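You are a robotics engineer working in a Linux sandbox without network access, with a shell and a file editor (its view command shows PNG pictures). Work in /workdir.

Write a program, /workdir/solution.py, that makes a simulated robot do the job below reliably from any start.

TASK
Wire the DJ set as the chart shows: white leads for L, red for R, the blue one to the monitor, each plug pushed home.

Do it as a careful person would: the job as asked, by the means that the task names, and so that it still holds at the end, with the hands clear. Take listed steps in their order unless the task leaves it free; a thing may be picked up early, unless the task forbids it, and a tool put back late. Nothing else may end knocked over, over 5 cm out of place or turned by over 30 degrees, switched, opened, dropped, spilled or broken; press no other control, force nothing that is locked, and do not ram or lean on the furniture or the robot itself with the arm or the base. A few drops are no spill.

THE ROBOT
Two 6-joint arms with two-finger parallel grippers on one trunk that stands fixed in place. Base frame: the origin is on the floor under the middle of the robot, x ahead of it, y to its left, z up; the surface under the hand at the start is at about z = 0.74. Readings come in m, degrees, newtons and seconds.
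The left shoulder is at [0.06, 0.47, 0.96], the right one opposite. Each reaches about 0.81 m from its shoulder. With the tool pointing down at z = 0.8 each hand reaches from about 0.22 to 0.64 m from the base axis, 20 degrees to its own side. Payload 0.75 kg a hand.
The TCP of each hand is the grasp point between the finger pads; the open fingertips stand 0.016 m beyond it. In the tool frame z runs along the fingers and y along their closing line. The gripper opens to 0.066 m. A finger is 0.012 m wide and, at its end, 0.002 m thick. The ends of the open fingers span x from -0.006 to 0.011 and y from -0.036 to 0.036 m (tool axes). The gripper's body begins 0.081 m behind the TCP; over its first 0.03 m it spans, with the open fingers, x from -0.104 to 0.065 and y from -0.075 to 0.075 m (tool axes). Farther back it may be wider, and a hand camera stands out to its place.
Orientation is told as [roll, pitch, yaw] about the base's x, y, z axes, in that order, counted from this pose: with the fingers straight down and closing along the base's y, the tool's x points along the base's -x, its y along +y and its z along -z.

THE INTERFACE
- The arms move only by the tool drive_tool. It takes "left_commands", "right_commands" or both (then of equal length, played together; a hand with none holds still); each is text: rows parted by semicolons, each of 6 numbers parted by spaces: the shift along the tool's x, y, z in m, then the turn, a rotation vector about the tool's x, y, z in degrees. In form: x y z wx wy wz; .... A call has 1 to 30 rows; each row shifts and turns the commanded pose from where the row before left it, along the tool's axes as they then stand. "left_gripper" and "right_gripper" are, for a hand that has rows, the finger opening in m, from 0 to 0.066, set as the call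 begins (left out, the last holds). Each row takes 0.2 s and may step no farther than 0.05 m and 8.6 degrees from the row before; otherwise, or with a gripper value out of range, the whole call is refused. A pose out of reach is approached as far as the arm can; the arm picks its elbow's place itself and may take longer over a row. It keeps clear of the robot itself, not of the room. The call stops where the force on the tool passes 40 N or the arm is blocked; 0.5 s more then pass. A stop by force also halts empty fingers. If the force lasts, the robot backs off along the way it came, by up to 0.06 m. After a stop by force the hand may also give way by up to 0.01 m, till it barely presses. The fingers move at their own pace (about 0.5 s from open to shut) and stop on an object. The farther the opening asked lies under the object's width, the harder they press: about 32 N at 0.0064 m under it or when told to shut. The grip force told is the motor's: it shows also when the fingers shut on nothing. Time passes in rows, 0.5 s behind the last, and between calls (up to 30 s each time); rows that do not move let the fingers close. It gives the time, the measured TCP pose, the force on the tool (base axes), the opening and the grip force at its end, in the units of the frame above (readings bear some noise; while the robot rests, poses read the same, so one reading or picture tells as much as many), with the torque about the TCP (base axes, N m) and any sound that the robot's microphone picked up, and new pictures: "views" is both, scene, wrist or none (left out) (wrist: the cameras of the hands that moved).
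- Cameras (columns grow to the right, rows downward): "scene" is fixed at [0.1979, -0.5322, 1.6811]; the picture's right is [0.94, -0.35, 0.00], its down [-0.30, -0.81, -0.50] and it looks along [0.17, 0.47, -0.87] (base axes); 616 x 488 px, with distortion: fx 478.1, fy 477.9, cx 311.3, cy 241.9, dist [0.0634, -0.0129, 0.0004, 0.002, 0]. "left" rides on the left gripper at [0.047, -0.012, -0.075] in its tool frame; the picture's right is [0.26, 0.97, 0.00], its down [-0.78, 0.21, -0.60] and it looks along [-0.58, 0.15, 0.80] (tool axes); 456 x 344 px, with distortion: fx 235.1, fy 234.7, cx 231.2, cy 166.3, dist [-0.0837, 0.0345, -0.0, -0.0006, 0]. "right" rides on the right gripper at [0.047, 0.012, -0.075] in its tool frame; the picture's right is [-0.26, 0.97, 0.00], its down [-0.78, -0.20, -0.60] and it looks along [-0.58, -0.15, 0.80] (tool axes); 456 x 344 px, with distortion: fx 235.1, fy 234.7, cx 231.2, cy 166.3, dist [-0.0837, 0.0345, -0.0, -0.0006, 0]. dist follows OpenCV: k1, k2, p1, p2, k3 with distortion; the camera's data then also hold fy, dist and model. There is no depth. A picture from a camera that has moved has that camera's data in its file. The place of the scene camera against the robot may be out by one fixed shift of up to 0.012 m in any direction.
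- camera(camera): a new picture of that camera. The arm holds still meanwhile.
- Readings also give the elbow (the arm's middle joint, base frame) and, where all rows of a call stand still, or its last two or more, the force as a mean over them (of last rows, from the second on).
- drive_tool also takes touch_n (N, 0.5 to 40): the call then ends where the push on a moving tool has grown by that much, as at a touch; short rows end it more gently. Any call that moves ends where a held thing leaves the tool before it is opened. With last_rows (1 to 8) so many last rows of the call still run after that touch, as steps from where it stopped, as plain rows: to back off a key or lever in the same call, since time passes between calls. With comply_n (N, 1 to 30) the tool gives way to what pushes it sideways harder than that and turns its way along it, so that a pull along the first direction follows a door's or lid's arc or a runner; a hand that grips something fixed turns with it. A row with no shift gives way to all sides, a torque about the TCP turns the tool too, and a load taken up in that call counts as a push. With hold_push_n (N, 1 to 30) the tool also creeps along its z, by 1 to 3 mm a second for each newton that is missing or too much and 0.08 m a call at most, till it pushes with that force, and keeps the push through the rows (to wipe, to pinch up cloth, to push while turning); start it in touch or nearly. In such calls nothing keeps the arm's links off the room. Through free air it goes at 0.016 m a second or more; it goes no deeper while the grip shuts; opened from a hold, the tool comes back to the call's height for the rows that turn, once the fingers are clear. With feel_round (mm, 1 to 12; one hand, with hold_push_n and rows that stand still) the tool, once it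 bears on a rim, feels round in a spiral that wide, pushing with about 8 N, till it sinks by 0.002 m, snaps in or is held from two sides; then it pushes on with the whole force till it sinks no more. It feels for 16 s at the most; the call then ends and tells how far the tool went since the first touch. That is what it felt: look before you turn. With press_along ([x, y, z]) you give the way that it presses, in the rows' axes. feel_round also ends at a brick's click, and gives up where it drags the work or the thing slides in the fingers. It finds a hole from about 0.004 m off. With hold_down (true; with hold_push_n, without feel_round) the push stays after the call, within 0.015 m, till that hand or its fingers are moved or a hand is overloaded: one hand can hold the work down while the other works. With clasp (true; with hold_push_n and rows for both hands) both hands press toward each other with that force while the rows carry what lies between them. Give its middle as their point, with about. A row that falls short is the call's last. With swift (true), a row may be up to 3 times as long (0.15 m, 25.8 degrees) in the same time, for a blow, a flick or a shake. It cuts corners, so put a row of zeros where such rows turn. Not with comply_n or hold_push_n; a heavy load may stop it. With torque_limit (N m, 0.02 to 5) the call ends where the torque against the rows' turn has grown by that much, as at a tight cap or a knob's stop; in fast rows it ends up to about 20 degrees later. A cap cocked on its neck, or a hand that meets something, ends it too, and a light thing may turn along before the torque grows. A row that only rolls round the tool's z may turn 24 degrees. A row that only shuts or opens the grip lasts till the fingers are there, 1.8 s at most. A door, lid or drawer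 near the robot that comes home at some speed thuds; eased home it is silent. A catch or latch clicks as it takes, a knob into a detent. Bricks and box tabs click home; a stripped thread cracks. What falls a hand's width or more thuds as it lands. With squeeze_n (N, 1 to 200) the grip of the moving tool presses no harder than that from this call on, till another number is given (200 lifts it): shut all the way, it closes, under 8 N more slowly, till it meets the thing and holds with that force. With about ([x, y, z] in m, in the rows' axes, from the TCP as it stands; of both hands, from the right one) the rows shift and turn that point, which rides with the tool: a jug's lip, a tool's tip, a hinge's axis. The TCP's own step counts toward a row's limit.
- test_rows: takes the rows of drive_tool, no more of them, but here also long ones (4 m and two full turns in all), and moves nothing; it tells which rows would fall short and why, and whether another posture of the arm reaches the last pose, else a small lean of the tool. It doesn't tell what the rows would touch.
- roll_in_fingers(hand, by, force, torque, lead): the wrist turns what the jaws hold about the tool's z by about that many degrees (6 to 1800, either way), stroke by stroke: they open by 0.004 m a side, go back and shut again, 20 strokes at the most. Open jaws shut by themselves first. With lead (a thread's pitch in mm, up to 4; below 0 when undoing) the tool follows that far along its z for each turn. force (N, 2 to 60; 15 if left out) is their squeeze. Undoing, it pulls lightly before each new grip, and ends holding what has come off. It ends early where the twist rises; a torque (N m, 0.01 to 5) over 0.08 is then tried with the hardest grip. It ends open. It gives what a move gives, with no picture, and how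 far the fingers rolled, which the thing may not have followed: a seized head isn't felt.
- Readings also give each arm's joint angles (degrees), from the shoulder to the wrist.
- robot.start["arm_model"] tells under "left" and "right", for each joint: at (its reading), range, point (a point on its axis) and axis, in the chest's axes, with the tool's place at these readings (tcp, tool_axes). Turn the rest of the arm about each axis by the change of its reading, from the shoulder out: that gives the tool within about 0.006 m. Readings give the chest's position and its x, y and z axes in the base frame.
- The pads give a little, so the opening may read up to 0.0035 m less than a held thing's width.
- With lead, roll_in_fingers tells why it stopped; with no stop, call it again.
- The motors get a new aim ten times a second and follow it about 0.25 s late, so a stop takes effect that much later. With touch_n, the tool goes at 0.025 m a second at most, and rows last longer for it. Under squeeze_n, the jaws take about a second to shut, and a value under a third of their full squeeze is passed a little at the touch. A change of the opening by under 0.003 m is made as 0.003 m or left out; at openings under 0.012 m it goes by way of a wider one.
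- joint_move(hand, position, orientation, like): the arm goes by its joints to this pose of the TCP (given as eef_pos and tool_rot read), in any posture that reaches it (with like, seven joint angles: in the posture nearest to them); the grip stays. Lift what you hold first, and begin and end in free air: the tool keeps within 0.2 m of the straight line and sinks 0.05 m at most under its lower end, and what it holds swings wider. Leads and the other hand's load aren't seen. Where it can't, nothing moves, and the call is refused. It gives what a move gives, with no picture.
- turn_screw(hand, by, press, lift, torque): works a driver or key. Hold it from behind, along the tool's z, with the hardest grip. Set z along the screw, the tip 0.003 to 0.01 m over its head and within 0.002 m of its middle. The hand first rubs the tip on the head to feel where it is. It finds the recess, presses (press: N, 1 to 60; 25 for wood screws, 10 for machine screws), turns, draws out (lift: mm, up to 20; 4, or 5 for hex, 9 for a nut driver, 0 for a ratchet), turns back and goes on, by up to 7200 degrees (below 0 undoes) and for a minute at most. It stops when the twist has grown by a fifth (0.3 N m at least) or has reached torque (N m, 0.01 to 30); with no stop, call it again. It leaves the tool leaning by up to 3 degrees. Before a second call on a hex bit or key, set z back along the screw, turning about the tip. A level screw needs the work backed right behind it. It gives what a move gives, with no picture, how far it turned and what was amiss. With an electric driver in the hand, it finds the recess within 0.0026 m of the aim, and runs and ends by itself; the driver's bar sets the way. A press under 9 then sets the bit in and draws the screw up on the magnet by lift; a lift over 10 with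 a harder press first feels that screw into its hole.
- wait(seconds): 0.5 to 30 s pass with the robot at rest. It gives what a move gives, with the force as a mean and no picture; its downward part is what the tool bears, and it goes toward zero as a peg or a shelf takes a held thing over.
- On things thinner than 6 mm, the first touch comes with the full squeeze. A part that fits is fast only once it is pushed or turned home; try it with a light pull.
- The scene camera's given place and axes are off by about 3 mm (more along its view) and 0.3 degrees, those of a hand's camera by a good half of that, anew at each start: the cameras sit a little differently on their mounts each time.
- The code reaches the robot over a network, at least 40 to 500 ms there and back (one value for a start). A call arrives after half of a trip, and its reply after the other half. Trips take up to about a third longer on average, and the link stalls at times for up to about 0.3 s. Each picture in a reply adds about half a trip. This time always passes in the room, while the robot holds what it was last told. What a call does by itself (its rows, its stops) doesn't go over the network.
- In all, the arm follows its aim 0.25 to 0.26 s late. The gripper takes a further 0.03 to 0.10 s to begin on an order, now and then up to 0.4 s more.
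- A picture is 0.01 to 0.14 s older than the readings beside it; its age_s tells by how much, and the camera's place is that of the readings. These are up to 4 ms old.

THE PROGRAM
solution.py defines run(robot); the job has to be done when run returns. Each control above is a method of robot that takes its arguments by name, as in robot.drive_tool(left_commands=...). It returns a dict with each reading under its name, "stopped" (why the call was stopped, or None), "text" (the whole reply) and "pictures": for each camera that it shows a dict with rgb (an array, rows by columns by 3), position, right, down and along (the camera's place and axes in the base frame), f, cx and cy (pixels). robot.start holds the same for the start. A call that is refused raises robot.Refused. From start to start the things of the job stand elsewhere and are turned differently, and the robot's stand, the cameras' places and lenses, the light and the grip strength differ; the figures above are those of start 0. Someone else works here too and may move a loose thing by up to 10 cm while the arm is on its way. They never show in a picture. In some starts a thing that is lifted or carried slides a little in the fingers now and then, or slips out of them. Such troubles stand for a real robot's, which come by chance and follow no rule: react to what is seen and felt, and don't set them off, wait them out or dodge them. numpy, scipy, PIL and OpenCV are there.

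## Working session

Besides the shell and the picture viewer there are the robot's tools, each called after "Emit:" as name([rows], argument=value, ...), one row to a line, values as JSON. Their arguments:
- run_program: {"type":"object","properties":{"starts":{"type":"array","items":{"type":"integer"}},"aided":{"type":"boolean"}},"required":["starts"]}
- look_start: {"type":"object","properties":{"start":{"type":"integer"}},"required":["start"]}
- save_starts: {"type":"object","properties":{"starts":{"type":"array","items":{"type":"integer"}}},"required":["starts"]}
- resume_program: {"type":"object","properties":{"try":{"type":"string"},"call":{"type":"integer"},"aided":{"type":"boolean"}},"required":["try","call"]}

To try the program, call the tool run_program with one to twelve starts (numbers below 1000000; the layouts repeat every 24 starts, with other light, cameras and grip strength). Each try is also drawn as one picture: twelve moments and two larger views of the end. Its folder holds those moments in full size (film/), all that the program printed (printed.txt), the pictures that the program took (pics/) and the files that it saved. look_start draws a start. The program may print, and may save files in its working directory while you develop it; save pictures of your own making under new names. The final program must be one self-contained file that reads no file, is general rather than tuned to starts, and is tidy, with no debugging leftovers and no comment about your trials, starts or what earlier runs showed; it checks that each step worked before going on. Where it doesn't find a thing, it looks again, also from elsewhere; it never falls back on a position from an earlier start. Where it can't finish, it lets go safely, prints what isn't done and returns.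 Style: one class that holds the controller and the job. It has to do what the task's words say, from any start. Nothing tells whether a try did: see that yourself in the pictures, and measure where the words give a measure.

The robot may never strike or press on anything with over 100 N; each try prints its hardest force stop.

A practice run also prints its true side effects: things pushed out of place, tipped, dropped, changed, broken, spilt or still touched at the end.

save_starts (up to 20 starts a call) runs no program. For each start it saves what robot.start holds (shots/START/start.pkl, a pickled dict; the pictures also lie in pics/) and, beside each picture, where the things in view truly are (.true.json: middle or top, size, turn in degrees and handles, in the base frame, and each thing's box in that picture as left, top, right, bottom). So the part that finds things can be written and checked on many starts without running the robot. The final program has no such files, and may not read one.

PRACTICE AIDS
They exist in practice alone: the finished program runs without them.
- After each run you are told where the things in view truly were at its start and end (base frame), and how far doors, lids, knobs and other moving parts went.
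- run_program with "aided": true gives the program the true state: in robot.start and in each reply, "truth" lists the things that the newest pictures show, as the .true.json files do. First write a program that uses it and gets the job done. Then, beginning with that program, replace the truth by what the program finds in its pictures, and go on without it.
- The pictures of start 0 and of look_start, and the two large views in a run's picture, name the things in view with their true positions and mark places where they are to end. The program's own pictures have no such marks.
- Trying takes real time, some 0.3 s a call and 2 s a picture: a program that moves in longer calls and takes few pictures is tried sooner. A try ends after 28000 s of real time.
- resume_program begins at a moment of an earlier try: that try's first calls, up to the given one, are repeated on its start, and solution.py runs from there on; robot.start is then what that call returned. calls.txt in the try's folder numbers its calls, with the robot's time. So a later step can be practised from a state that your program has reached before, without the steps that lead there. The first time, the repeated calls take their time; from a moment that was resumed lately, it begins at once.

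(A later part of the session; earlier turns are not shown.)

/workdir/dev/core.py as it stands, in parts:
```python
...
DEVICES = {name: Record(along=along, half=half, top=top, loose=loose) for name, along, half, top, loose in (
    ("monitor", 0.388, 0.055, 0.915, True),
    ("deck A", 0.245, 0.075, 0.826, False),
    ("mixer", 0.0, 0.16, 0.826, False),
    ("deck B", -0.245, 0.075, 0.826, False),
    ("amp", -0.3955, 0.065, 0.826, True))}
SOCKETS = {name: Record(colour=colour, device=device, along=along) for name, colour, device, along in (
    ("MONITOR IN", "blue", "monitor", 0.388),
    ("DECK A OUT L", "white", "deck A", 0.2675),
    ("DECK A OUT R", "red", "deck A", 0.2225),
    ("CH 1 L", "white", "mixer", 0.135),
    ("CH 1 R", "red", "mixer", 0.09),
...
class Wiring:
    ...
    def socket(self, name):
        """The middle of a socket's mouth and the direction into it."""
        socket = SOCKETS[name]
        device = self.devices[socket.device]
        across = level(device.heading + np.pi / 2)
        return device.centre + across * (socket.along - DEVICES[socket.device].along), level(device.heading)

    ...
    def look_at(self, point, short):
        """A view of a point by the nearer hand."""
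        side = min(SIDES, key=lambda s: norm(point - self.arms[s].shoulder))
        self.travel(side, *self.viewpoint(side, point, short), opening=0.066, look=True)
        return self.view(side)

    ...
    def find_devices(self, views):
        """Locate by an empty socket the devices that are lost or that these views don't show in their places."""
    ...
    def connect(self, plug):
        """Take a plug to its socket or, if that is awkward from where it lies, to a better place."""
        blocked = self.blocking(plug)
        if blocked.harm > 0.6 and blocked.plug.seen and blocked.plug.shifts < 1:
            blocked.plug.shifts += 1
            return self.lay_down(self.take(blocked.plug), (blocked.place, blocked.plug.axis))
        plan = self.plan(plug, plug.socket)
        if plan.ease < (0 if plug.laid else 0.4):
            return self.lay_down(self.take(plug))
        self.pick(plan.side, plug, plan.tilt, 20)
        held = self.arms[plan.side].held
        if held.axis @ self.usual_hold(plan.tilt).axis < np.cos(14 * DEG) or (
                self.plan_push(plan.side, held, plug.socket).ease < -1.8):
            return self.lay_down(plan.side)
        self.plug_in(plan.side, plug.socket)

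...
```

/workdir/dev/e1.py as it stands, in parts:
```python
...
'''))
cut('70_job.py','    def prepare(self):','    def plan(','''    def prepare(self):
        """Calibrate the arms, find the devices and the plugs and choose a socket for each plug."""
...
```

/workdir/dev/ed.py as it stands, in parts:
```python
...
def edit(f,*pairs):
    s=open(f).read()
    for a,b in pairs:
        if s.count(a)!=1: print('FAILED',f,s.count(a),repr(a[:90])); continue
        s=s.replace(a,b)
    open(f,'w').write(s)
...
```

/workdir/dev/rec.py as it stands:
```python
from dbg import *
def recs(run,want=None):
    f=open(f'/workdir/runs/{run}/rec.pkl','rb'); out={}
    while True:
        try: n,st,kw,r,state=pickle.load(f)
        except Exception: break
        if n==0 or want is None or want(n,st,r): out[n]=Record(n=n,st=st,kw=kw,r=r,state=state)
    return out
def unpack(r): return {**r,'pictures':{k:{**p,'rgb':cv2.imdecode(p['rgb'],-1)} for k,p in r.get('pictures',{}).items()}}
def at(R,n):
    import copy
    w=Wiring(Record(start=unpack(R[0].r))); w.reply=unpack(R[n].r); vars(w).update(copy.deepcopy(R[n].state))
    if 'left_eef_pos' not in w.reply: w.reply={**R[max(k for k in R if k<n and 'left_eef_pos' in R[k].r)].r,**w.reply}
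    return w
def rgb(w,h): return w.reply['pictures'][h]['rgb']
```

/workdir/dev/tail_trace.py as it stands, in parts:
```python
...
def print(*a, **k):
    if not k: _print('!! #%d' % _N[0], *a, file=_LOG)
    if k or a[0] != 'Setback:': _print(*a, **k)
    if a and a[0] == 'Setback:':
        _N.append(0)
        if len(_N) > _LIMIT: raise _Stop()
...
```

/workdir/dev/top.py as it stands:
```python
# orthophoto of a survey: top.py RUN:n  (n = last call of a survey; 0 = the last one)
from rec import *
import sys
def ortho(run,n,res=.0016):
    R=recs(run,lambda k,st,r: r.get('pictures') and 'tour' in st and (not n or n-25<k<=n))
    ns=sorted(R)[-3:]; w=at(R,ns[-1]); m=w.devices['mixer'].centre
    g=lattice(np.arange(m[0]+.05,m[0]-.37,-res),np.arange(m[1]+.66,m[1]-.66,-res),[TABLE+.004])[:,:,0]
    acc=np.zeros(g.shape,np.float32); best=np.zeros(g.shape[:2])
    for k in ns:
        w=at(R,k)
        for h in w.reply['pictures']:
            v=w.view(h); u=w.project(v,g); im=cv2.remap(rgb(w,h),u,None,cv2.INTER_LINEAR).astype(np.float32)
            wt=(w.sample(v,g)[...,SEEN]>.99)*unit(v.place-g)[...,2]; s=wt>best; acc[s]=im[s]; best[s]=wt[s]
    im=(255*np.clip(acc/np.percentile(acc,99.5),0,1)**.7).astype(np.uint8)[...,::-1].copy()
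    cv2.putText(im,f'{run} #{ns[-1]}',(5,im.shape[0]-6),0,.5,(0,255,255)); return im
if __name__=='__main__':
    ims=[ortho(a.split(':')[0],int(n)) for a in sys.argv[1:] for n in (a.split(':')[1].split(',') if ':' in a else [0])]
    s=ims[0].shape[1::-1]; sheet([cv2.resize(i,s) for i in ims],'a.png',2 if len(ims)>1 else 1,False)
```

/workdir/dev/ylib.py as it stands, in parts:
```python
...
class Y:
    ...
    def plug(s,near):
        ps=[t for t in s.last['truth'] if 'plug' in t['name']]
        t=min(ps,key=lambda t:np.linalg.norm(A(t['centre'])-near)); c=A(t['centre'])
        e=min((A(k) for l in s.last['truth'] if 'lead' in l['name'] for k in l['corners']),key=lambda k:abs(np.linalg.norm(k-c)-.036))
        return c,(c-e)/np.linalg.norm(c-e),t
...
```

View /workdir/v/a.png

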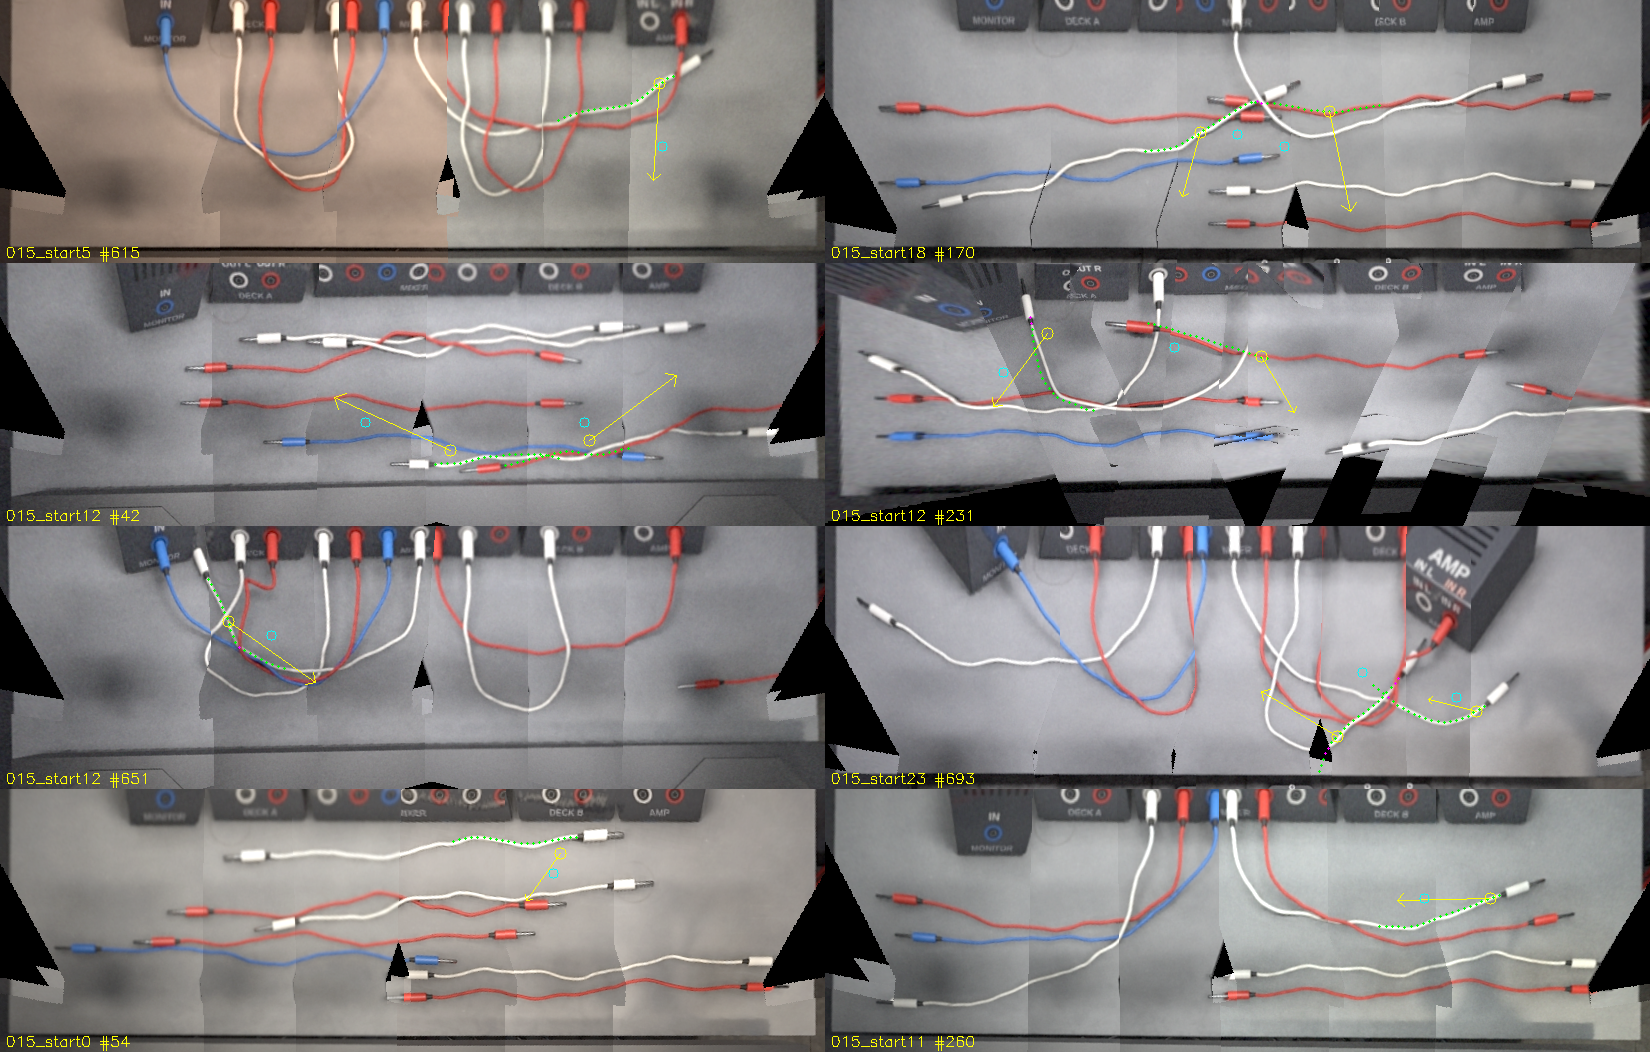

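```bash
cd /workdir/dev; cat > x.py <<'E'
from ed import *
edit('70_job.py',
('''        plan = self.plan(plug, plug.socket)
        if plan.ease < (0''','''        if DEVICES[SOCKETS[plug.socket].device].loose:
            self.find_devices([self.look_at(self.socket(plug.socket)[0], 0.22)])
        plan = self.plan(plug, plug.socket)
        if plan.ease < (0'''))
E
python3 x.py; python3 build.py tail_trace.py; cat > lint.py <<'E'
import ast,builtins,sys
src=open('/workdir/dev/core.py').read(); t=ast.parse(src)
cls=[n for n in t.body if isinstance(n,ast.ClassDef)][0]
meth={f.name for f in cls.body if isinstance(f,ast.FunctionDef)}
attrs={n.attr for n in ast.walk(cls) if isinstance(n,ast.Attribute) and isinstance(n.value,ast.Name) and n.value.id=='self'}
stored={n.attr for n in ast.walk(cls) if isinstance(n,ast.Attribute) and isinstance(n.ctx,ast.Store)}
print('undefined self.*',attrs-meth-stored,'unused methods',meth-attrs-{'__init__','wire'})
g=set(dir(builtins))
for n in t.body:
    if isinstance(n,(ast.Import,ast.ImportFrom)): g|={(a.asname or a.name) for a in n.names}
    elif isinstance(n,(ast.FunctionDef,ast.ClassDef)): g.add(n.name)
    elif isinstance(n,ast.Assign): g|={x.id for k in n.targets for x in ast.walk(k) if isinstance(x,ast.Name)}
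loads={x.id for x in ast.walk(t) if isinstance(x,ast.Name) and isinstance(x.ctx,ast.Load)}
print('unused globals',g-set(dir(builtins))-loads-{'run'})
for f in cls.body:
    if isinstance(f,ast.FunctionDef):
        st={x.id for x in ast.walk(f) if isinstance(x,ast.Name) and isinstance(x.ctx,ast.Store)}|{a.arg for a in ast.walk(f) if isinstance(a,ast.arg)}|{x.name for x in ast.walk(f) if isinstance(x,(ast.FunctionDef,ast.ExceptHandler)) and x is not f}
        ld={x.id for x in ast.walk(f) if isinstance(x,ast.Name) and isinstance(x.ctx,ast.Load)}
        if ld-st-g or st-ld-{'_','self',None}: print(f.name,'undefined',ld-st-g,'unused',st-ld-{'_','self',None})
print('long',[i+1 for i,l in enumerate(src.split('\n')) if len(l)>120],len(src.split('\n')))
E
python3 lint.py; OMP_NUM_THREADS=1 python3 t14.py 015_start18 015_start12
```

```text
undefined self.* set() unused methods set()
unused globals set()
long [1162] 1652
015_start18 m [582.37 119.55 784.54] 21s
   aL:324,372,91 1L:334,-177,-89 549 | aR:452,463,87 1R:455,-81,-82 544 | bL? 2L:533,413,92 | bR:278,-262,-90 2R:277,288,90 550 | pL:526,-206,-98 mL:385,294,124 519 | pR:474,-140,-92 mR:492,409,88 549 | MON:365,280,99 BOO:413,-267,-85 549
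      r 0 bR:278,-262,-90 -> bR:277,-430,-90? r 0.97 mate 2R:277,117,90? r 0.68 1s
      l 0 aL:324,372,91 -> aL:317,645,90? l 0.95 mate 1L:328,98,-89? l 0.97 1s
      l 0 MON:365,280,99 -> MON:337,645,90? l 0.64 mate BOO:383,99,-85? l 0.97 1s
      l 0 aR:452,463,87 -> aR:457,645,90? l 0.95 mate 1R:455,98,-90? l 0.97 1s
      r 0 pR:474,-140,-92 -> pR:457,-430,-90? r 0.95 mate mR:480,116,88? l 0.61 1s
      r 0 pL:526,-206,-98 -> pL:497,-380,-90? r 0.91 mate mL:407,159,99? l 0.97 1s
015_start12 m [484.41  24.21 784.02] 26s
   aL:406,148,85 1L:430,-396,-86 545 | aR:311,348,90 1R:309,-200,-90 548 | bL:212,-192,-92 2L:213,350,92 542 | bR:266,-319,-85 2R:197,219,93 543 | pL:431,-293,-87 mL:413,256,93 549 | pR:384,-199,-100 mR:367,340,92 539 | MON:248,215,90 BOO:226,-328,-92 544
      r 0 bL:212,-192,-92 -> bL:299,-526,-90? r 0.97 mate 2L:246,19,96? r 0.77 1s
      l 0 MON:248,215,90 -> MON:259,549,90? l 0.71 mate BOO:238,3,-92? l 0.75 1s
      r 0 bR:266,-319,-85 -> bR:299,-526,-90? r 0.97 mate 2R:225,16,98? r 0.70 1s
      l 0 aR:311,348,90 -> aR:319,549,90? l 0.95 mate 1R:312,2,-91? l 0.97 1s
      r 0 pR:384,-199,-100 -> pR:399,-526,-90? r 0.91 mate mR:379,21,92? r 0.97 1s
      l 0 aL:406,148,85 -> aL:339,549,90? l 0.90 mate 1L:391,5,-85? l 0.97 2s
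      r 0 pL:431,-293,-87 -> pL:399,-526,-90? r 0.93 mate mL:409,21,89? r 0.84 1s
```

Emit:
run_program(starts=[1,3,4,5,6,7,8,11,12,16,18,23], aided=true)

```text
start 1: the program ran to its end; ended at 1282 s after 580 calls; force stops 0; side effects: none; picture: runs/017_start1/film.png
truly, at the start (base frame, m): white lead middle [0.545, 0.084, 0.743]; white plug middle [0.545, 0.368, 0.747], turned 4.0 degrees; white plug middle [0.545, -0.2, 0.747], turned 5.0 degrees; red lead middle [0.495, 0.135, 0.743]; red plug middle [0.511, 0.419, 0.747], turned 169.0 degrees; red plug middle [0.48, -0.148, 0.747], turned 0.0 degrees; white lead middle [0.417, 0.005, 0.744]; white plug middle [0.416, 0.288, 0.747], turned 178.0 degrees; white plug middle [0.404, -0.278, 0.747], turned -5.0 degrees; red lead middle [0.419, 0.139, 0.745]; red plug middle [0.442, 0.417, 0.747], turned -174.0 degrees; red plug middle [0.323, -0.125, 0.747], turned -28.0 degrees; blue lead middle [0.402, -0.027, 0.743]; blue plug middle [0.368, 0.255, 0.747], turned 1.0 degrees; blue plug middle [0.442, -0.306, 0.747], turned 180.0 degrees; white lead middle [0.288, 0.221, 0.745]
truly, at the end (base frame, m): white lead middle [0.454, -0.07, 0.76]; white plug middle [0.568, 0.12, 0.785], turned 90.0 degrees; white plug middle [0.568, -0.256, 0.785], turned 91.0 degrees; red lead middle [0.456, -0.111, 0.76]; red plug middle [0.568, 0.075, 0.785], turned -81.0 degrees; red plug middle [0.568, -0.301, 0.785], turned -89.0 degrees; white lead middle [0.421, 0.315, 0.76]; white plug middle [0.568, 0.39, 0.785], turned -89.0 degrees; white plug middle [0.568, 0.255, 0.785], turned 93.0 degrees; red lead middle [0.426, 0.304, 0.76]; red plug middle [0.568, 0.345, 0.785], turned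 -88.0 degrees; red plug middle [0.567, 0.21, 0.785], turned -92.0 degrees; blue lead middle [0.434, 0.33, 0.766]; blue plug middle [0.568, 0.165, 0.785], turned 100.0 degrees; white lead middle [0.419, -0.058, 0.766]; white plug middle [0.568, 0.03, 0.785], turned -89.0 degrees
All plugs are home.

start 3: the program ran to its end; ended at 1177 s after 565 calls; force stops 0; side effects: none; picture: runs/017_start3/film.png
truly, at the start (base frame, m): white lead middle [0.464, -0.063, 0.743]; white plug middle [0.471, 0.221, 0.747], turned 3.0 degrees; white plug middle [0.457, -0.347, 0.747], turned 4.0 degrees; red lead middle [0.494, 0.094, 0.743]; red plug middle [0.496, 0.379, 0.747], turned 172.0 degrees; red plug middle [0.495, -0.189, 0.747], turned 3.0 degrees; white lead middle [0.396, -0.029, 0.743]; white plug middle [0.403, 0.254, 0.747], turned 150.0 degrees; white plug middle [0.407, -0.313, 0.747], turned 9.0 degrees; red lead middle [0.356, 0.189, 0.743]; red plug middle [0.382, 0.471, 0.747], turned 172.0 degrees; red plug middle [0.345, -0.093, 0.747], turned 178.0 degrees; blue lead middle [0.3, 0.15, 0.743]; blue plug middle [0.298, 0.435, 0.747], turned 5.0 degrees; blue plug middle [0.3, -0.133, 0.747], turned 178.0 degrees; white lead middle [0.366, 0.082, 0.743]
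truly, at the end (base frame, m): white lead middle [0.39, -0.115, 0.76]; white plug middle [0.516, 0.07, 0.785], turned 88.0 degrees; white plug middle [0.488, -0.311, 0.785], turned 85.0 degrees; red lead middle [0.386, -0.157, 0.762]; red plug middle [0.517, 0.025, 0.785], turned 89.0 degrees; red plug middle [0.483, -0.356, 0.785], turned 84.0 degrees; white lead middle [0.369, 0.268, 0.76]; white plug middle [0.518, 0.338, 0.785], turned -88.0 degrees; white plug middle [0.518, 0.205, 0.785], turned 145.0 degrees; red lead middle [0.367, 0.223, 0.761]; red plug middle [0.518, 0.293, 0.785], turned -87.0 degrees; red plug middle [0.518, 0.16, 0.785], turned 124.0 degrees; blue lead middle [0.388, 0.285, 0.769]; blue plug middle [0.518, 0.46, 0.785], turned -90.0 degrees; blue plug middle [0.517, 0.115, 0.785], turned -94.0 degrees; white lead middle [0.364, -0.077, 0.762]
All plugs are home.

start 4: the program ran to its end; ended at 3126 s after 972 calls; force stops 0; side effects: set white5 lead b is still touched; picture: runs/017_start4/film.png
truly, at the start (base frame, m): white lead middle [0.467, -0.024, 0.743]; white plug middle [0.47, 0.26, 0.747], turned 4.0 degrees; white plug middle [0.463, -0.308, 0.747], turned 4.0 degrees; red lead middle [0.419, 0.093, 0.743]; red plug middle [0.422, 0.377, 0.747], turned 173.0 degrees; red plug middle [0.418, -0.191, 0.747], turned 2.0 degrees; white lead middle [0.402, -0.138, 0.743]; white plug middle [0.409, 0.144, 0.747], turned -5.0 degrees; white plug middle [0.427, -0.421, 0.747], turned 13.0 degrees; red lead middle [0.36, 0.126, 0.743]; red plug middle [0.369, 0.41, 0.747], turned 171.0 degrees; red plug middle [0.352, -0.158, 0.747], turned 175.0 degrees; blue lead middle [0.293, -0.116, 0.744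]; blue plug middle [0.299, 0.167, 0.747], turned 180.0 degrees; blue plug middle [0.302, -0.398, 0.747], turned 5.0 degrees; white lead middle [0.272, -0.001, 0.744]
truly, at the end (base frame, m): white lead middle [0.402, -0.217, 0.759]; white plug middle [0.517, -0.03, 0.785], turned -70.0 degrees; white plug middle [0.517, -0.403, 0.785], turned -95.0 degrees; red lead middle [0.402, -0.263, 0.762]; red plug middle [0.517, -0.075, 0.785], turned -82.0 degrees; red plug middle [0.518, -0.448, 0.785], turned 86.0 degrees; white lead middle [0.369, 0.163, 0.76]; white plug middle [0.517, 0.239, 0.785], turned -88.0 degrees; white plug middle [0.517, 0.105, 0.785], turned 95.0 degrees; red lead middle [0.367, 0.114, 0.762]; red plug middle [0.518, 0.194, 0.785], turned -89.0 degrees; red plug middle [0.518, 0.06, 0.785], turned -102.0 degrees; blue lead middle [0.26, -0.011, 0.724]; blue plug middle [0.517, 0.015, 0.785], turned 90.0 degrees; white lead middle [0.167, -0.414, 0.483]; white plug middle [0.18, -0.413, 0.769], turned 63.0 degrees
stopped 11 home

start 5: the program ran to its end; ended at 1179 s after 561 calls; force stops 0; side effects: none; picture: runs/017_start5/film.png
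truly, at the start (base frame, m): white lead middle [0.459, 0.036, 0.743]; white plug middle [0.469, 0.319, 0.747], turned -4.0 degrees; white plug middle [0.463, -0.248, 0.747], turned 8.0 degrees; red lead middle [0.415, 0.101, 0.743]; red plug middle [0.411, 0.382, 0.747], turned 14.0 degrees; red plug middle [0.417, -0.18, 0.747], turned 4.0 degrees; white lead middle [0.38, -0.007, 0.743]; white plug middle [0.364, 0.271, 0.747], turned 4.0 degrees; white plug middle [0.391, -0.29, 0.747], turned 2.0 degrees; red lead middle [0.401, 0.145, 0.745]; red plug middle [0.459, 0.416, 0.747], turned -178.0 degrees; red plug middle [0.337, -0.125, 0.747], turned -1.0 degrees; blue lead middle [0.316, 0.147, 0.743]; blue plug middle [0.319, 0.432, 0.747], turned 5.0 degrees; blue plug middle [0.31, -0.136, 0.747], turned 177.0 degrees; white lead middle [0.269, 0.152, 0.744]
truly, at the end (base frame, m): white lead middle [0.407, -0.122, 0.759]; white plug middle [0.518, 0.07, 0.785], turned 80.0 degrees; white plug middle [0.518, -0.313, 0.785], turned -95.0 degrees; red lead middle [0.406, -0.167, 0.761]; red plug middle [0.518, 0.025, 0.785], turned 90.0 degrees; red plug middle [0.517, -0.358, 0.785], turned 93.0 degrees; white lead middle [0.37, 0.269, 0.761]; white plug middle [0.518, 0.344, 0.785], turned -86.0 degrees; white plug middle [0.517, 0.205, 0.785], turned -95.0 degrees; red lead middle [0.388, 0.274, 0.762]; red plug middle [0.518, 0.299, 0.785], turned -90.0 degrees; red plug middle [0.518, 0.16, 0.785], turned -90.0 degrees; blue lead middle [0.381, 0.285, 0.762]; blue plug middle [0.517, 0.115, 0.785], turned -97.0 degrees; white lead middle [0.363, -0.077, 0.762]; white plug middle [0.518, -0.02, 0.785], turned -84.0 degrees
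All plugs are home.

start 6: the program ran to its end; ended at 1445 s after 581 calls; force stops 1, the hardest at 40 N; side effects: none; picture: runs/017_start6/film.png
truly, at the start (base frame, m): white lead middle [0.467, -0.045, 0.743]; white plug middle [0.47, 0.239, 0.747], turned 2.0 degrees; white plug middle [0.464, -0.329, 0.747], turned 6.0 degrees; red lead middle [0.415, 0.203, 0.743]; red plug middle [0.419, 0.487, 0.747], turned 179.0 degrees; red plug middle [0.413, -0.081, 0.747], turned -1.0 degrees; white lead middle [0.487, 0.148, 0.743]; white plug middle [0.48, 0.432, 0.747], turned 178.0 degrees; white plug middle [0.498, -0.136, 0.747], turned 4.0 degrees; red lead middle [0.365, 0.157, 0.745]; red plug middle [0.349, 0.435, 0.747], turned -1.0 degrees; red plug middle [0.487, -0.077, 0.753], turned -132.0 degrees; blue lead middle [0.32, 0.0, 0.743]; blue plug middle [0.301, 0.284, 0.747], turned 13.0 degrees; blue plug middle [0.343, -0.282, 0.747], turned -174.0 degrees; white lead middle [0.276, 0.122, 0.743]
truly, at the end (base frame, m): white lead middle [0.366, 0.274, 0.761]; white plug middle [0.518, 0.338, 0.785], turned 88.0 degrees; white plug middle [0.518, 0.205, 0.785], turned 92.0 degrees; red lead middle [0.401, -0.16, 0.76]; red plug middle [0.518, 0.025, 0.785], turned 79.0 degrees; red plug middle [0.516, -0.347, 0.785], turned 69.0 degrees; white lead middle [0.405, -0.114, 0.76]; white plug middle [0.518, 0.07, 0.785], turned 89.0 degrees; white plug middle [0.517, -0.302, 0.785], turned 93.0 degrees; red lead middle [0.366, 0.224, 0.761]; red plug middle [0.517, 0.293, 0.785], turned -87.0 degrees; red plug middle [0.518, 0.16, 0.785], turned -125.0 degrees; blue lead middle [0.389, 0.285, 0.77]; blue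 plug middle [0.518, 0.46, 0.785], turned -90.0 degrees; blue plug middle [0.518, 0.115, 0.785], turned -97.0 degrees; white lead middle [0.364, -0.077, 0.761]
All plugs are home.

start 7: the program ran to its end; ended at 1575 s after 690 calls; force stops 0; side effects: none; picture: runs/017_start7/film.png
truly, at the start (base frame, m): white lead middle [0.471, 0.09, 0.743]; white plug middle [0.474, 0.374, 0.747], turned 4.0 degrees; white plug middle [0.468, -0.194, 0.747], turned 4.0 degrees; red lead middle [0.412, 0.156, 0.744]; red plug middle [0.409, 0.44, 0.747], turned -179.0 degrees; red plug middle [0.407, -0.128, 0.747], turned -4.0 degrees; white lead middle [0.411, -0.028, 0.743]; white plug middle [0.383, 0.248, 0.747], turned 88.0 degrees; white plug middle [0.391, -0.305, 0.747], turned -17.0 degrees; red lead middle [0.358, 0.135, 0.744]; red plug middle [0.378, 0.419, 0.747], turned -3.0 degrees; red plug middle [0.312, -0.144, 0.747], turned 175.0 degrees; blue lead middle [0.335, 0.029, 0.744]; blue plug middle [0.296, 0.308, 0.747], turned -129.0 degrees; blue plug middle [0.352, -0.252, 0.747], turned 177.0 degrees; white lead middle [0.295, 0.13, 0.743]
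truly, at the end (base frame, m): white lead middle [0.401, -0.137, 0.761]; white plug middle [0.507, 0.071, 0.784], turned 92.0 degrees; white plug middle [0.518, -0.302, 0.785], turned 89.0 degrees; red lead middle [0.403, -0.161, 0.759]; red plug middle [0.517, 0.025, 0.785], turned -88.0 degrees; red plug middle [0.518, -0.347, 0.785], turned -94.0 degrees; white lead middle [0.369, 0.276, 0.762]; white plug middle [0.518, 0.339, 0.785], turned 41.0 degrees; white plug middle [0.517, 0.205, 0.785], turned -93.0 degrees; red lead middle [0.367, 0.224, 0.761]; red plug middle [0.518, 0.294, 0.785], turned -89.0 degrees; red plug middle [0.518, 0.16, 0.785], turned 92.0 degrees; blue lead middle [0.445, 0.246, 0.768]; blue plug middle [0.518, 0.116, 0.785], turned 90.0 degrees; white lead middle [0.364, -0.078, 0.76]; white plug middle [0.517, -0.02, 0.785], turned -88.0 degrees
Not done: MAIN L

start 8: the program ran to its end; ended at 1586 s after 643 calls; force stops 2, the hardest at 40 N; side effects: none; picture: runs/017_start8/film.png
truly, at the start (base frame, m): white lead middle [0.445, -0.106, 0.744]; white plug middle [0.467, 0.173, 0.747], turned -39.0 degrees; white plug middle [0.46, -0.388, 0.747], turned 178.0 degrees; red lead middle [0.475, 0.014, 0.743]; red plug middle [0.45, 0.297, 0.747], turned 147.0 degrees; red plug middle [0.517, -0.267, 0.747], turned 10.0 degrees; white lead middle [0.388, -0.093, 0.743]; white plug middle [0.391, 0.19, 0.747], turned 172.0 degrees; white plug middle [0.388, -0.378, 0.747], turned 6.0 degrees; red lead middle [0.349, 0.017, 0.743]; red plug middle [0.346, 0.3, 0.747], turned 176.0 degrees; red plug middle [0.374, -0.265, 0.747], turned -173.0 degrees; blue lead middle [0.315, -0.103, 0.744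]; blue plug middle [0.273, 0.177, 0.747], turned -141.0 degrees; blue plug middle [0.342, -0.385, 0.747], turned 20.0 degrees; white lead middle [0.287, 0.02, 0.743]
truly, at the end (base frame, m): white lead middle [0.402, -0.224, 0.759]; white plug middle [0.518, -0.03, 0.785], turned 89.0 degrees; white plug middle [0.515, -0.408, 0.785], turned 97.0 degrees; red lead middle [0.401, -0.256, 0.76]; red plug middle [0.51, -0.453, 0.785], turned -122.0 degrees; white lead middle [0.368, 0.168, 0.759]; white plug middle [0.517, 0.241, 0.785], turned -86.0 degrees; white plug middle [0.518, 0.105, 0.785], turned -107.0 degrees; red lead middle [0.367, 0.118, 0.763]; red plug middle [0.518, 0.196, 0.785], turned 85.0 degrees; red plug middle [0.518, 0.06, 0.785], turned -105.0 degrees; blue lead middle [0.389, 0.185, 0.767]; blue plug middle [0.516, 0.36, 0.785], turned 79.0 degrees; blue plug middle [0.518, 0.015, 0.785], turned 91.0 degrees; white lead middle [0.364, -0.18, 0.761]; white plug middle [0.518, -0.12, 0.785], turned 88.0 degrees
All plugs are home.

start 11: the program ran to its end; ended at 1302 s after 618 calls; force stops 1, the hardest at 40 N; side effects: none; picture: runs/017_start11/film.png
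truly, at the start (base frame, m): white lead middle [0.426, -0.103, 0.745]; white plug middle [0.311, 0.154, 0.747], turned -141.0 degrees; white plug middle [0.467, -0.379, 0.747], turned -3.0 degrees; red lead middle [0.395, 0.049, 0.743]; red plug middle [0.378, 0.333, 0.747], turned 172.0 degrees; red plug middle [0.413, -0.234, 0.747], turned 11.0 degrees; white lead middle [0.468, -0.019, 0.743]; white plug middle [0.436, 0.262, 0.747], turned 179.0 degrees; white plug middle [0.498, -0.301, 0.747], turned 12.0 degrees; red lead middle [0.444, -0.068, 0.744]; red plug middle [0.496, 0.209, 0.747], turned 168.0 degrees; red plug middle [0.407, -0.349, 0.747], turned -7.0 degrees; blue lead middle [0.319, -0.003, 0.743]; blue plug middle [0.322, 0.28, 0.747], turned 8.0 degrees; blue plug middle [0.306, -0.284, 0.747], turned 173.0 degrees; white lead middle [0.281, 0.096, 0.743]
truly, at the end (base frame, m): white lead middle [0.367, 0.179, 0.763]; white plug middle [0.518, 0.238, 0.785], turned 69.0 degrees; white plug middle [0.518, 0.105, 0.785], turned 91.0 degrees; red lead middle [0.382, 0.159, 0.759]; red plug middle [0.518, 0.193, 0.785], turned 86.0 degrees; red plug middle [0.517, 0.06, 0.785], turned 98.0 degrees; white lead middle [0.404, -0.216, 0.76]; white plug middle [0.518, -0.03, 0.785], turned 89.0 degrees; white plug middle [0.518, -0.403, 0.785], turned 91.0 degrees; red lead middle [0.402, -0.261, 0.76]; red plug middle [0.517, -0.075, 0.785], turned 85.0 degrees; red plug middle [0.518, -0.448, 0.785], turned -89.0 degrees; blue lead middle [0.365, 0.182, 0.761]; blue plug middle [0.46, 0.363, 0.785], turned 89.0 degrees; blue plug middle [0.518, 0.016, 0.785], turned 92.0 degrees; white lead middle [0.364, -0.182, 0.76]
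All plugs are home.

start 12: the program ran to its end; ended at 1290 s after 433 calls; force stops 0; side effects: none; picture: runs/017_start12/film.png
truly, at the start (base frame, m): white lead middle [0.413, -0.022, 0.743]; white plug middle [0.407, 0.262, 0.747], turned 7.0 degrees; white plug middle [0.419, -0.306, 0.747], turned 6.0 degrees; red lead middle [0.382, 0.067, 0.745]; red plug middle [0.363, 0.347, 0.747], turned 1.0 degrees; red plug middle [0.371, -0.212, 0.747], turned 169.0 degrees; white lead middle [0.398, -0.127, 0.744]; white plug middle [0.399, 0.155, 0.748], turned -41.0 degrees; white plug middle [0.418, -0.411, 0.747], turned -177.0 degrees; red lead middle [0.303, 0.072, 0.743]; red plug middle [0.308, 0.356, 0.747], turned 174.0 degrees; red plug middle [0.299, -0.212, 0.747], turned 175.0 degrees; blue lead middle [0.232, -0.058, 0.743]; blue plug middle [0.243, 0.225, 0.747], turned 3.0 degrees; blue plug middle [0.213, -0.34, 0.747], turned 176.0 degrees; white lead middle [0.209, 0.079, 0.746]
truly, at the end (base frame, m): white lead middle [0.322, 0.314, 0.758]; white plug middle [0.42, 0.384, 0.747], turned -131.0 degrees; white plug middle [0.468, 0.155, 0.785], turned -90.0 degrees; red lead middle [0.334, -0.167, 0.752]; red plug middle [0.468, -0.025, 0.785], turned -88.0 degrees; red plug middle [0.387, -0.424, 0.747], turned -166.0 degrees; white lead middle [0.328, -0.171, 0.753]; white plug middle [0.468, 0.02, 0.785], turned -92.0 degrees; white plug middle [0.318, -0.449, 0.747], turned -174.0 degrees; red lead middle [0.323, 0.3, 0.752]; red plug middle [0.319, 0.575, 0.747], turned -11.0 degrees; red plug middle [0.467, 0.11, 0.785], turned 106.0 degrees; blue lead middle [0.252, 0.193, 0.743]; blue plug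 middle [0.262, 0.477, 0.747], turned 8.0 degrees; blue plug middle [0.194, -0.081, 0.747], turned 156.0 degrees; white lead middle [0.285, -0.217, 0.753]
stopped 6 home

start 16: the program ran to its end; ended at 1881 s after 758 calls; force stops 0; side effects: none; picture: runs/017_start16/film.png
truly, at the start (base frame, m): white lead middle [0.482, -0.093, 0.743]; white plug middle [0.484, 0.191, 0.747], turned 4.0 degrees; white plug middle [0.48, -0.377, 0.747], turned 4.0 degrees; red lead middle [0.409, 0.063, 0.743]; red plug middle [0.407, 0.348, 0.747], turned 171.0 degrees; red plug middle [0.413, -0.22, 0.747], turned 4.0 degrees; white lead middle [0.369, -0.095, 0.743]; white plug middle [0.377, 0.188, 0.747], turned 174.0 degrees; white plug middle [0.362, -0.38, 0.747], turned 2.0 degrees; red lead middle [0.334, 0.045, 0.745]; red plug middle [0.345, 0.326, 0.747], turned 2.0 degrees; red plug middle [0.232, -0.207, 0.747], turned 153.0 degrees; blue lead middle [0.317, -0.06, 0.743]; blue plug middle [0.31, 0.225, 0.747], turned 5.0 degrees; blue plug middle [0.321, -0.343, 0.747], turned 179.0 degrees; white lead middle [0.29, 0.043, 0.744]
truly, at the end (base frame, m): white lead middle [0.404, -0.213, 0.764]; white plug middle [0.518, -0.031, 0.785], turned -103.0 degrees; white plug middle [0.517, -0.403, 0.785], turned 62.0 degrees; red lead middle [0.402, -0.258, 0.762]; red plug middle [0.517, -0.447, 0.785], turned 109.0 degrees; white lead middle [0.368, 0.18, 0.762]; white plug middle [0.518, 0.238, 0.785], turned 88.0 degrees; white plug middle [0.516, 0.104, 0.785], turned 90.0 degrees; red lead middle [0.441, -0.026, 0.768]; red plug middle [0.517, 0.193, 0.785], turned 89.0 degrees; red plug middle [0.483, -0.294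, 0.748], turned -18.0 degrees; blue lead middle [0.371, 0.181, 0.769]; blue plug middle [0.478, 0.363, 0.785], turned -84.0 degrees; blue plug middle [0.517, 0.015, 0.785], turned 92.0 degrees; white lead middle [0.364, -0.184, 0.761]; white plug middle [0.518, -0.253, 0.785], turned -96.0 degrees
Not done: CH 1 R

start 18: the program ran to its end; ended at 1664 s after 699 calls; force stops 0; side effects: none; picture: runs/017_start18/film.png
truly, at the start (base frame, m): white lead middle [0.533, 0.137, 0.743]; white plug middle [0.524, 0.421, 0.747], turned 7.0 degrees; white plug middle [0.542, -0.146, 0.747], turned 4.0 degrees; red lead middle [0.475, 0.134, 0.743]; red plug middle [0.484, 0.418, 0.747], turned 170.0 degrees; red plug middle [0.467, -0.149, 0.747], turned 3.0 degrees; white lead middle [0.493, 0.056, 0.745]; white plug middle [0.372, 0.304, 0.747], turned -149.0 degrees; white plug middle [0.517, -0.216, 0.747], turned -11.0 degrees; red lead middle [0.429, 0.191, 0.743]; red plug middle [0.444, 0.473, 0.747], turned 173.0 degrees; red plug middle [0.45, -0.09, 0.747], turned -172.0 degrees; blue lead middle [0.385, 0.006, 0.743]; blue plug middle [0.356, 0.289, 0.747], turned 11.0 degrees; blue plug middle [0.407, -0.276, 0.747], turned -177.0 degrees; white lead middle [0.324, 0.098, 0.743]
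truly, at the end (base frame, m): white lead middle [0.453, -0.066, 0.759]; white plug middle [0.567, 0.12, 0.785], turned 88.0 degrees; white plug middle [0.568, -0.252, 0.785], turned 94.0 degrees; red lead middle [0.451, -0.111, 0.761]; red plug middle [0.567, 0.075, 0.785], turned -87.0 degrees; red plug middle [0.566, -0.297, 0.785], turned -94.0 degrees; white lead middle [0.419, 0.315, 0.761]; white plug middle [0.568, 0.389, 0.785], turned 63.0 degrees; white plug middle [0.568, 0.255, 0.785], turned 93.0 degrees; red lead middle [0.419, 0.267, 0.759]; red plug middle [0.568, 0.344, 0.785], turned -87.0 degrees; red plug middle [0.568, 0.21, 0.785], turned -93.0 degrees; blue lead middle [0.439, 0.334, 0.767]; blue plug middle [0.567, 0.51, 0.785], turned -90.0 degrees; blue plug middle [0.568, 0.165, 0.785], turned 93.0 degrees; white lead middle [0.413, -0.03, 0.764]
All plugs are home.

start 23: the program ran to its end; ended at 1308 s after 579 calls; force stops 1, the hardest at 48 N; side effects: none; picture: runs/017_start23/film.png
truly, at the start (base frame, m): white lead middle [0.469, 0.123, 0.746]; white plug middle [0.503, 0.381, 0.747], turned -36.0 degrees; white plug middle [0.51, -0.151, 0.747], turned 178.0 degrees; red lead middle [0.449, 0.265, 0.744]; red plug middle [0.433, 0.549, 0.747], turned 5.0 degrees; red plug middle [0.465, -0.018, 0.751], turned -162.0 degrees; white lead middle [0.475, 0.046, 0.743]; white plug middle [0.543, 0.322, 0.747], turned 131.0 degrees; white plug middle [0.416, -0.232, 0.747], turned -2.0 degrees; red lead middle [0.4, 0.147, 0.743]; red plug middle [0.392, 0.431, 0.747], turned 176.0 degrees; red plug middle [0.409, -0.137, 0.747], turned 177.0 degrees; blue lead middle [0.361, 0.068, 0.743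]; blue plug middle [0.356, 0.352, 0.747], turned 5.0 degrees; blue plug middle [0.364, -0.216, 0.747], turned 179.0 degrees; white lead middle [0.323, 0.186, 0.743]
truly, at the end (base frame, m): white lead middle [0.44, -0.01, 0.764]; white plug middle [0.567, 0.17, 0.785], turned -92.0 degrees; white plug middle [0.546, -0.202, 0.785], turned 80.0 degrees; red lead middle [0.436, -0.053, 0.76]; red plug middle [0.568, 0.125, 0.785], turned -48.0 degrees; red plug middle [0.542, -0.247, 0.785], turned 91.0 degrees; white lead middle [0.418, 0.368, 0.763]; white plug middle [0.566, 0.438, 0.785], turned -39.0 degrees; white plug middle [0.566, 0.305, 0.785], turned 97.0 degrees; red lead middle [0.416, 0.328, 0.761]; red plug middle [0.568, 0.393, 0.785], turned -87.0 degrees; red plug middle [0.566, 0.26, 0.785], turned 153.0 degrees; blue lead middle [0.422, 0.346, 0.766]; blue plug middle [0.539, 0.544, 0.785], turned -54.0 degrees; blue plug middle [0.567, 0.215, 0.785], turned -105.0 degrees; white lead middle [0.413, 0.02, 0.763]
All plugs are home.
```

```bash
cd /workdir/dev; python3 ov.py 017 | cut -c1-190; OMP_NUM_THREADS=1 python3 top.py $(cd ../runs; ls -d 017*)
```

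```text
-- 017_start1 bR^ bL^ MON^ aL^ aR^ pR^ pL^ 1L~ 1L 2R 2L 1R mR mR BOO mL~ mL aR aL MON bL~ bL bR~ bR pL pL pR
    #221 mR:490,163,87 e0.81,mL:0.7 | #222 a white moved
    #405 bL:335,-417,-91 e0.97 | #412 DECK B OUT L is not seen laid 466,-110,0?
    #448 bR:265,-362,-90 e0.90 | #455 DECK B OUT R is not seen laid 486,-160,0?
    #493 pL:447,-355,-83 e0.95 | #503 misgrip white
    #535 pR:449,-345,-71 e0.95 | #577 All plugs are home.
-- 017_start11 bR^ bL^ aL^ MON^ aR^ pR^ pL^ 1L~ 1L 1R 2L 2R mR mL BOO aR~ aR aL MON bL bR pL pR
    #119 1L:399,-84,-93 e0.67 | STOP #180 push_home>push 40 N | IN
    CH 1 L in gap -28.8
    #570 pR:376,-527,-82 e0.80 | #615 All plugs are home.
-- 017_start12 bL^ MON^ aR^ pR^ aL^ pL^ 1L 2L 2R mR 1R 1R mL BOO BOO BOO* BOO BOO* BOO BOO* BOO BOO* BOO BOO* BOO aR aR
    #227 1R:312,-0,-92 e0.97 miss[mL] | #237 misgrip red
    #293 BOO:208,-74,-108 e0.66 | #301 misgrip blue
    #304 BOO:208,-73,-108 e0.65 | #312 misgrip blue
    #315 BOO:208,-74,-108 tug
    #323 BOO:208,-73,-108 e0.65 | #331 misgrip blue
    #334 BOO:208,-74,-108 tug
    #342 BOO:208,-74,-108 e0.65 | #350 misgrip blue
    #353 BOO:208,-74,-108 tug
    #361 BOO:208,-74,-108 e0.66 | #369 misgrip blue
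    #372 BOO:209,-75,-108 tug
    #380 BOO:209,-74,-108 e0.66 | #388 misgrip blue
    #391 BOO:208,-73,-108 tug
    #399 BOO:208,-74,-108 e0.65 | #407 misgrip blue
    #410 aR:315,569,79 e0.93 | #418 misgrip red
    #422 aR:315,569,80 e0.93 | #430 misgrip red
-- 017_start16 bR^ bL^ MON^ aR^ aL^ pR^ pL^ 1L~ 1L 2L 2R 1R* 1R* BOO mR~mL mR mL 1R* aR* bL bR pL~ pL pR MON~aL MON aL~aR aL aL~ aL aR
    #251 1R:267,-31,-106? tug miss[aR 1R] | #251 neither a red plug nor its cord is seen
    #276 1R:267,-31,-106? tug miss[aR 1R] | #276 neither a red plug nor its cord is seen
    #404 1R:267,-31,-106? tug miss[aR 1R] | #404 neither a red plug nor its cord is seen
    #429 aR:391,500,86? tug miss[aR] | #429 neither a red plug nor its cord is seen
    #494 pL:409,-481,-75 e0.92 miss[aR] | #550 AMP IN L is not seen laid 348,-403,0?
    #672 aL:495,114,-30 e-1.75 | #673 a white moved
    #717 aR:452,176,89 e0.91 | #755 Not done: CH 1 R
-- 017_start18 bR^ bL^ MON^ aL^ aR^ pR^ pL^ 1L~ 1L 2L 2R mR mR 1R~mL 1R mL BOO aR aL MON bL bR~ bR pL pR
    #224 mR:441,143,81 e0.89,1R:0.5 | #231 misgrip red
    #461 bL:333,-412,-92 e0.97 | IN
    DECK B OUT L in gap -20.4
    #579 bR:297,-280,-77 e0.97 | IN
    DECK B OUT R in gap -26.8
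    #654 pR:458,-375,-78 e0.97 | #696 All plugs are home.
-- 017_start23 bR^ bL^ MON^ aR^ pR^ pL^ aL^ 2L 2R mR 1L mR mL 1R~ 1R BOO aR aL MON bL bR~ bR pL pR
    #68 pR:467,-13,-90 draw | STOP #75 draw_out>lay_down>travel>move 48 N | #75 stopped in row 20 (right hand): the force on the tool passed its limit at 48 N (the
    #186 mR:456,230,106 e0.97,1R:0.3 | #195 misgrip red
    #532 pR:482,-302,-79 e0.88 | #576 All plugs are home.
-- 017_start3 bR^ MON^ bL^ aR^ aL^ pL^ pR^ 1L 2L~ 2L 2R mR~ mR 1R mL BOO aR aL MON bL bR pL pR
    #514 pR:417,-412,-73 e0.93 | #562 All plugs are home.
-- 017_start4 bR^ bL^ MON^ MON^ bL^ MON^ bL^ MON^ MON^ MON* aR^ aL^ pR^ pL^ 1L 1R 2L* 2L* 2L* 2L* 2L* 2L* 2R mR mL BOO 2L* 2L* bL* aL aR bR pL pR MON* MON* bL*
    #135 MON:203,103,85 draw miss[2L] | STOP #141 draw_out>take>pick>lift>move blk | #141 a slipped left hand
    #146 MON:199,97,80 draw miss[2L] | STOP #151 draw_out>take>pick>lift>move blk | #151 a slipped left hand | #152 it found no way there; nothing moved
    #159 MON:195,93,80 tug miss[2L] | #159 the cord of a blue plug is out of reach
    #302 2L:250,-28,103? tug miss[2L]
    #341 2L:250,-28,103? tug miss[2L]
    #380 2L:250,-28,103? tug miss[2L]
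    #419 2L:250,-28,103? tug miss[2L]
    #459 2L:250,-28,103? tug miss[2L]
    #499 2L:250,-28,103? tug miss[2L]
    #682 2L:250,-28,103? tug miss[MON 2L bL] | #682 neither a white plug nor its cord is seen
    #710 2L:250,-28,103? tug miss[MON 2L bL] | #710 neither a white plug nor its cord is seen
    #738 bL:312,-589,-76? tug miss[MON bL] | #738 neither a white plug nor its cord is seen
    #912 MON:195,93,80? tug miss[MON bL] | #912 neither a blue plug nor its cord is seen
    #940 MON:195,93,80? tug miss[MON bL] | #940 neither a blue plug nor its cord is seen
    #968 bL:312,-589,-76? tug miss[bL] | #968 neither a white plug nor its cord is seen
-- 017_start5 bL^ bR^ MON^ aL^ pR^ aR^ pL^ 1L~ mR 1L 2L 2R mL 1R BOO aR aL MON bL bR pL pR
    #510 pR:416,-415,-76 e0.91 | #558 All plugs are home.
-- 017_start6 bR^ bL^ MON^ aR^ pR^ aL^ pL^ 1L 2R 2L~1R 2L mR mL 1R BOO aR aL MON bL bR pL pR
    #181 2L:266,89,93 e0.91 | STOP #209 push_home>push 40 N | IN
    CH 2 L in gap -19.7
    #534 pR:397,-431,-81 e0.91 | #578 All plugs are home.
-- 017_start7 bR^ bL^ MON^ aR^ aL^ pR^ pL^ 1L 2L 1R 1R 1R* 1R BOO~mL BOO mR mR mR* mL mR 2R aR bL bR pL pR aL MON
    #182 1R:411,-68,-115 e0.62,mL:0.6 | #183 a red moved
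    #186 1R:411,-68,-116 e0.62,mL:0.6 | #187 a red moved
    #191 1R:411,-68,-116 tug
    #200 1R:404,-74,-82 e0.78,mL:0.6 | IN
    CH 1 R in gap -22.9
    #292 mR:416,65,94 e0.61 | #294 a red moved
    #297 mR:409,64,104 e0.61 | #299 a red moved
    #302 mR:416,64,90 tug
    #313 mL:366,141,130 e0.40 | IN
    MAIN L in gap -19.9
    MAIN L in gap -19.3
    MAIN L in gap -19.5
    MAIN L in gap -19.7
    #641 MON:295,381,111 e0.64 | #687 Not done: MAIN L
-- 017_start8 bR^ bL^ MON^ aR^ aL^ pL^ pR^ pR* pR^ 1L 2L MON^ 2R mR 1R BOO mL aR aL MON bL bR pL pR
    #90 pR:525,-251,-85 draw | #90 a red plug is out of reach
    #93 pR:525,-251,-86 tug
    #145 2L:312,-4,85 e0.97 | IN
    CH 2 L in gap -37.2
    #315 BOO:441,-61,-80 e0.68,mL:0.5 | STOP #339 push_home>push 40 N | IN
    BOOTH in gap -24.0 | STOP #355 check>push 40 N
    BOOTH in gap -24.8
    #596 pR:361,-496,-73 e0.91 | #640 All plugs are home.
```

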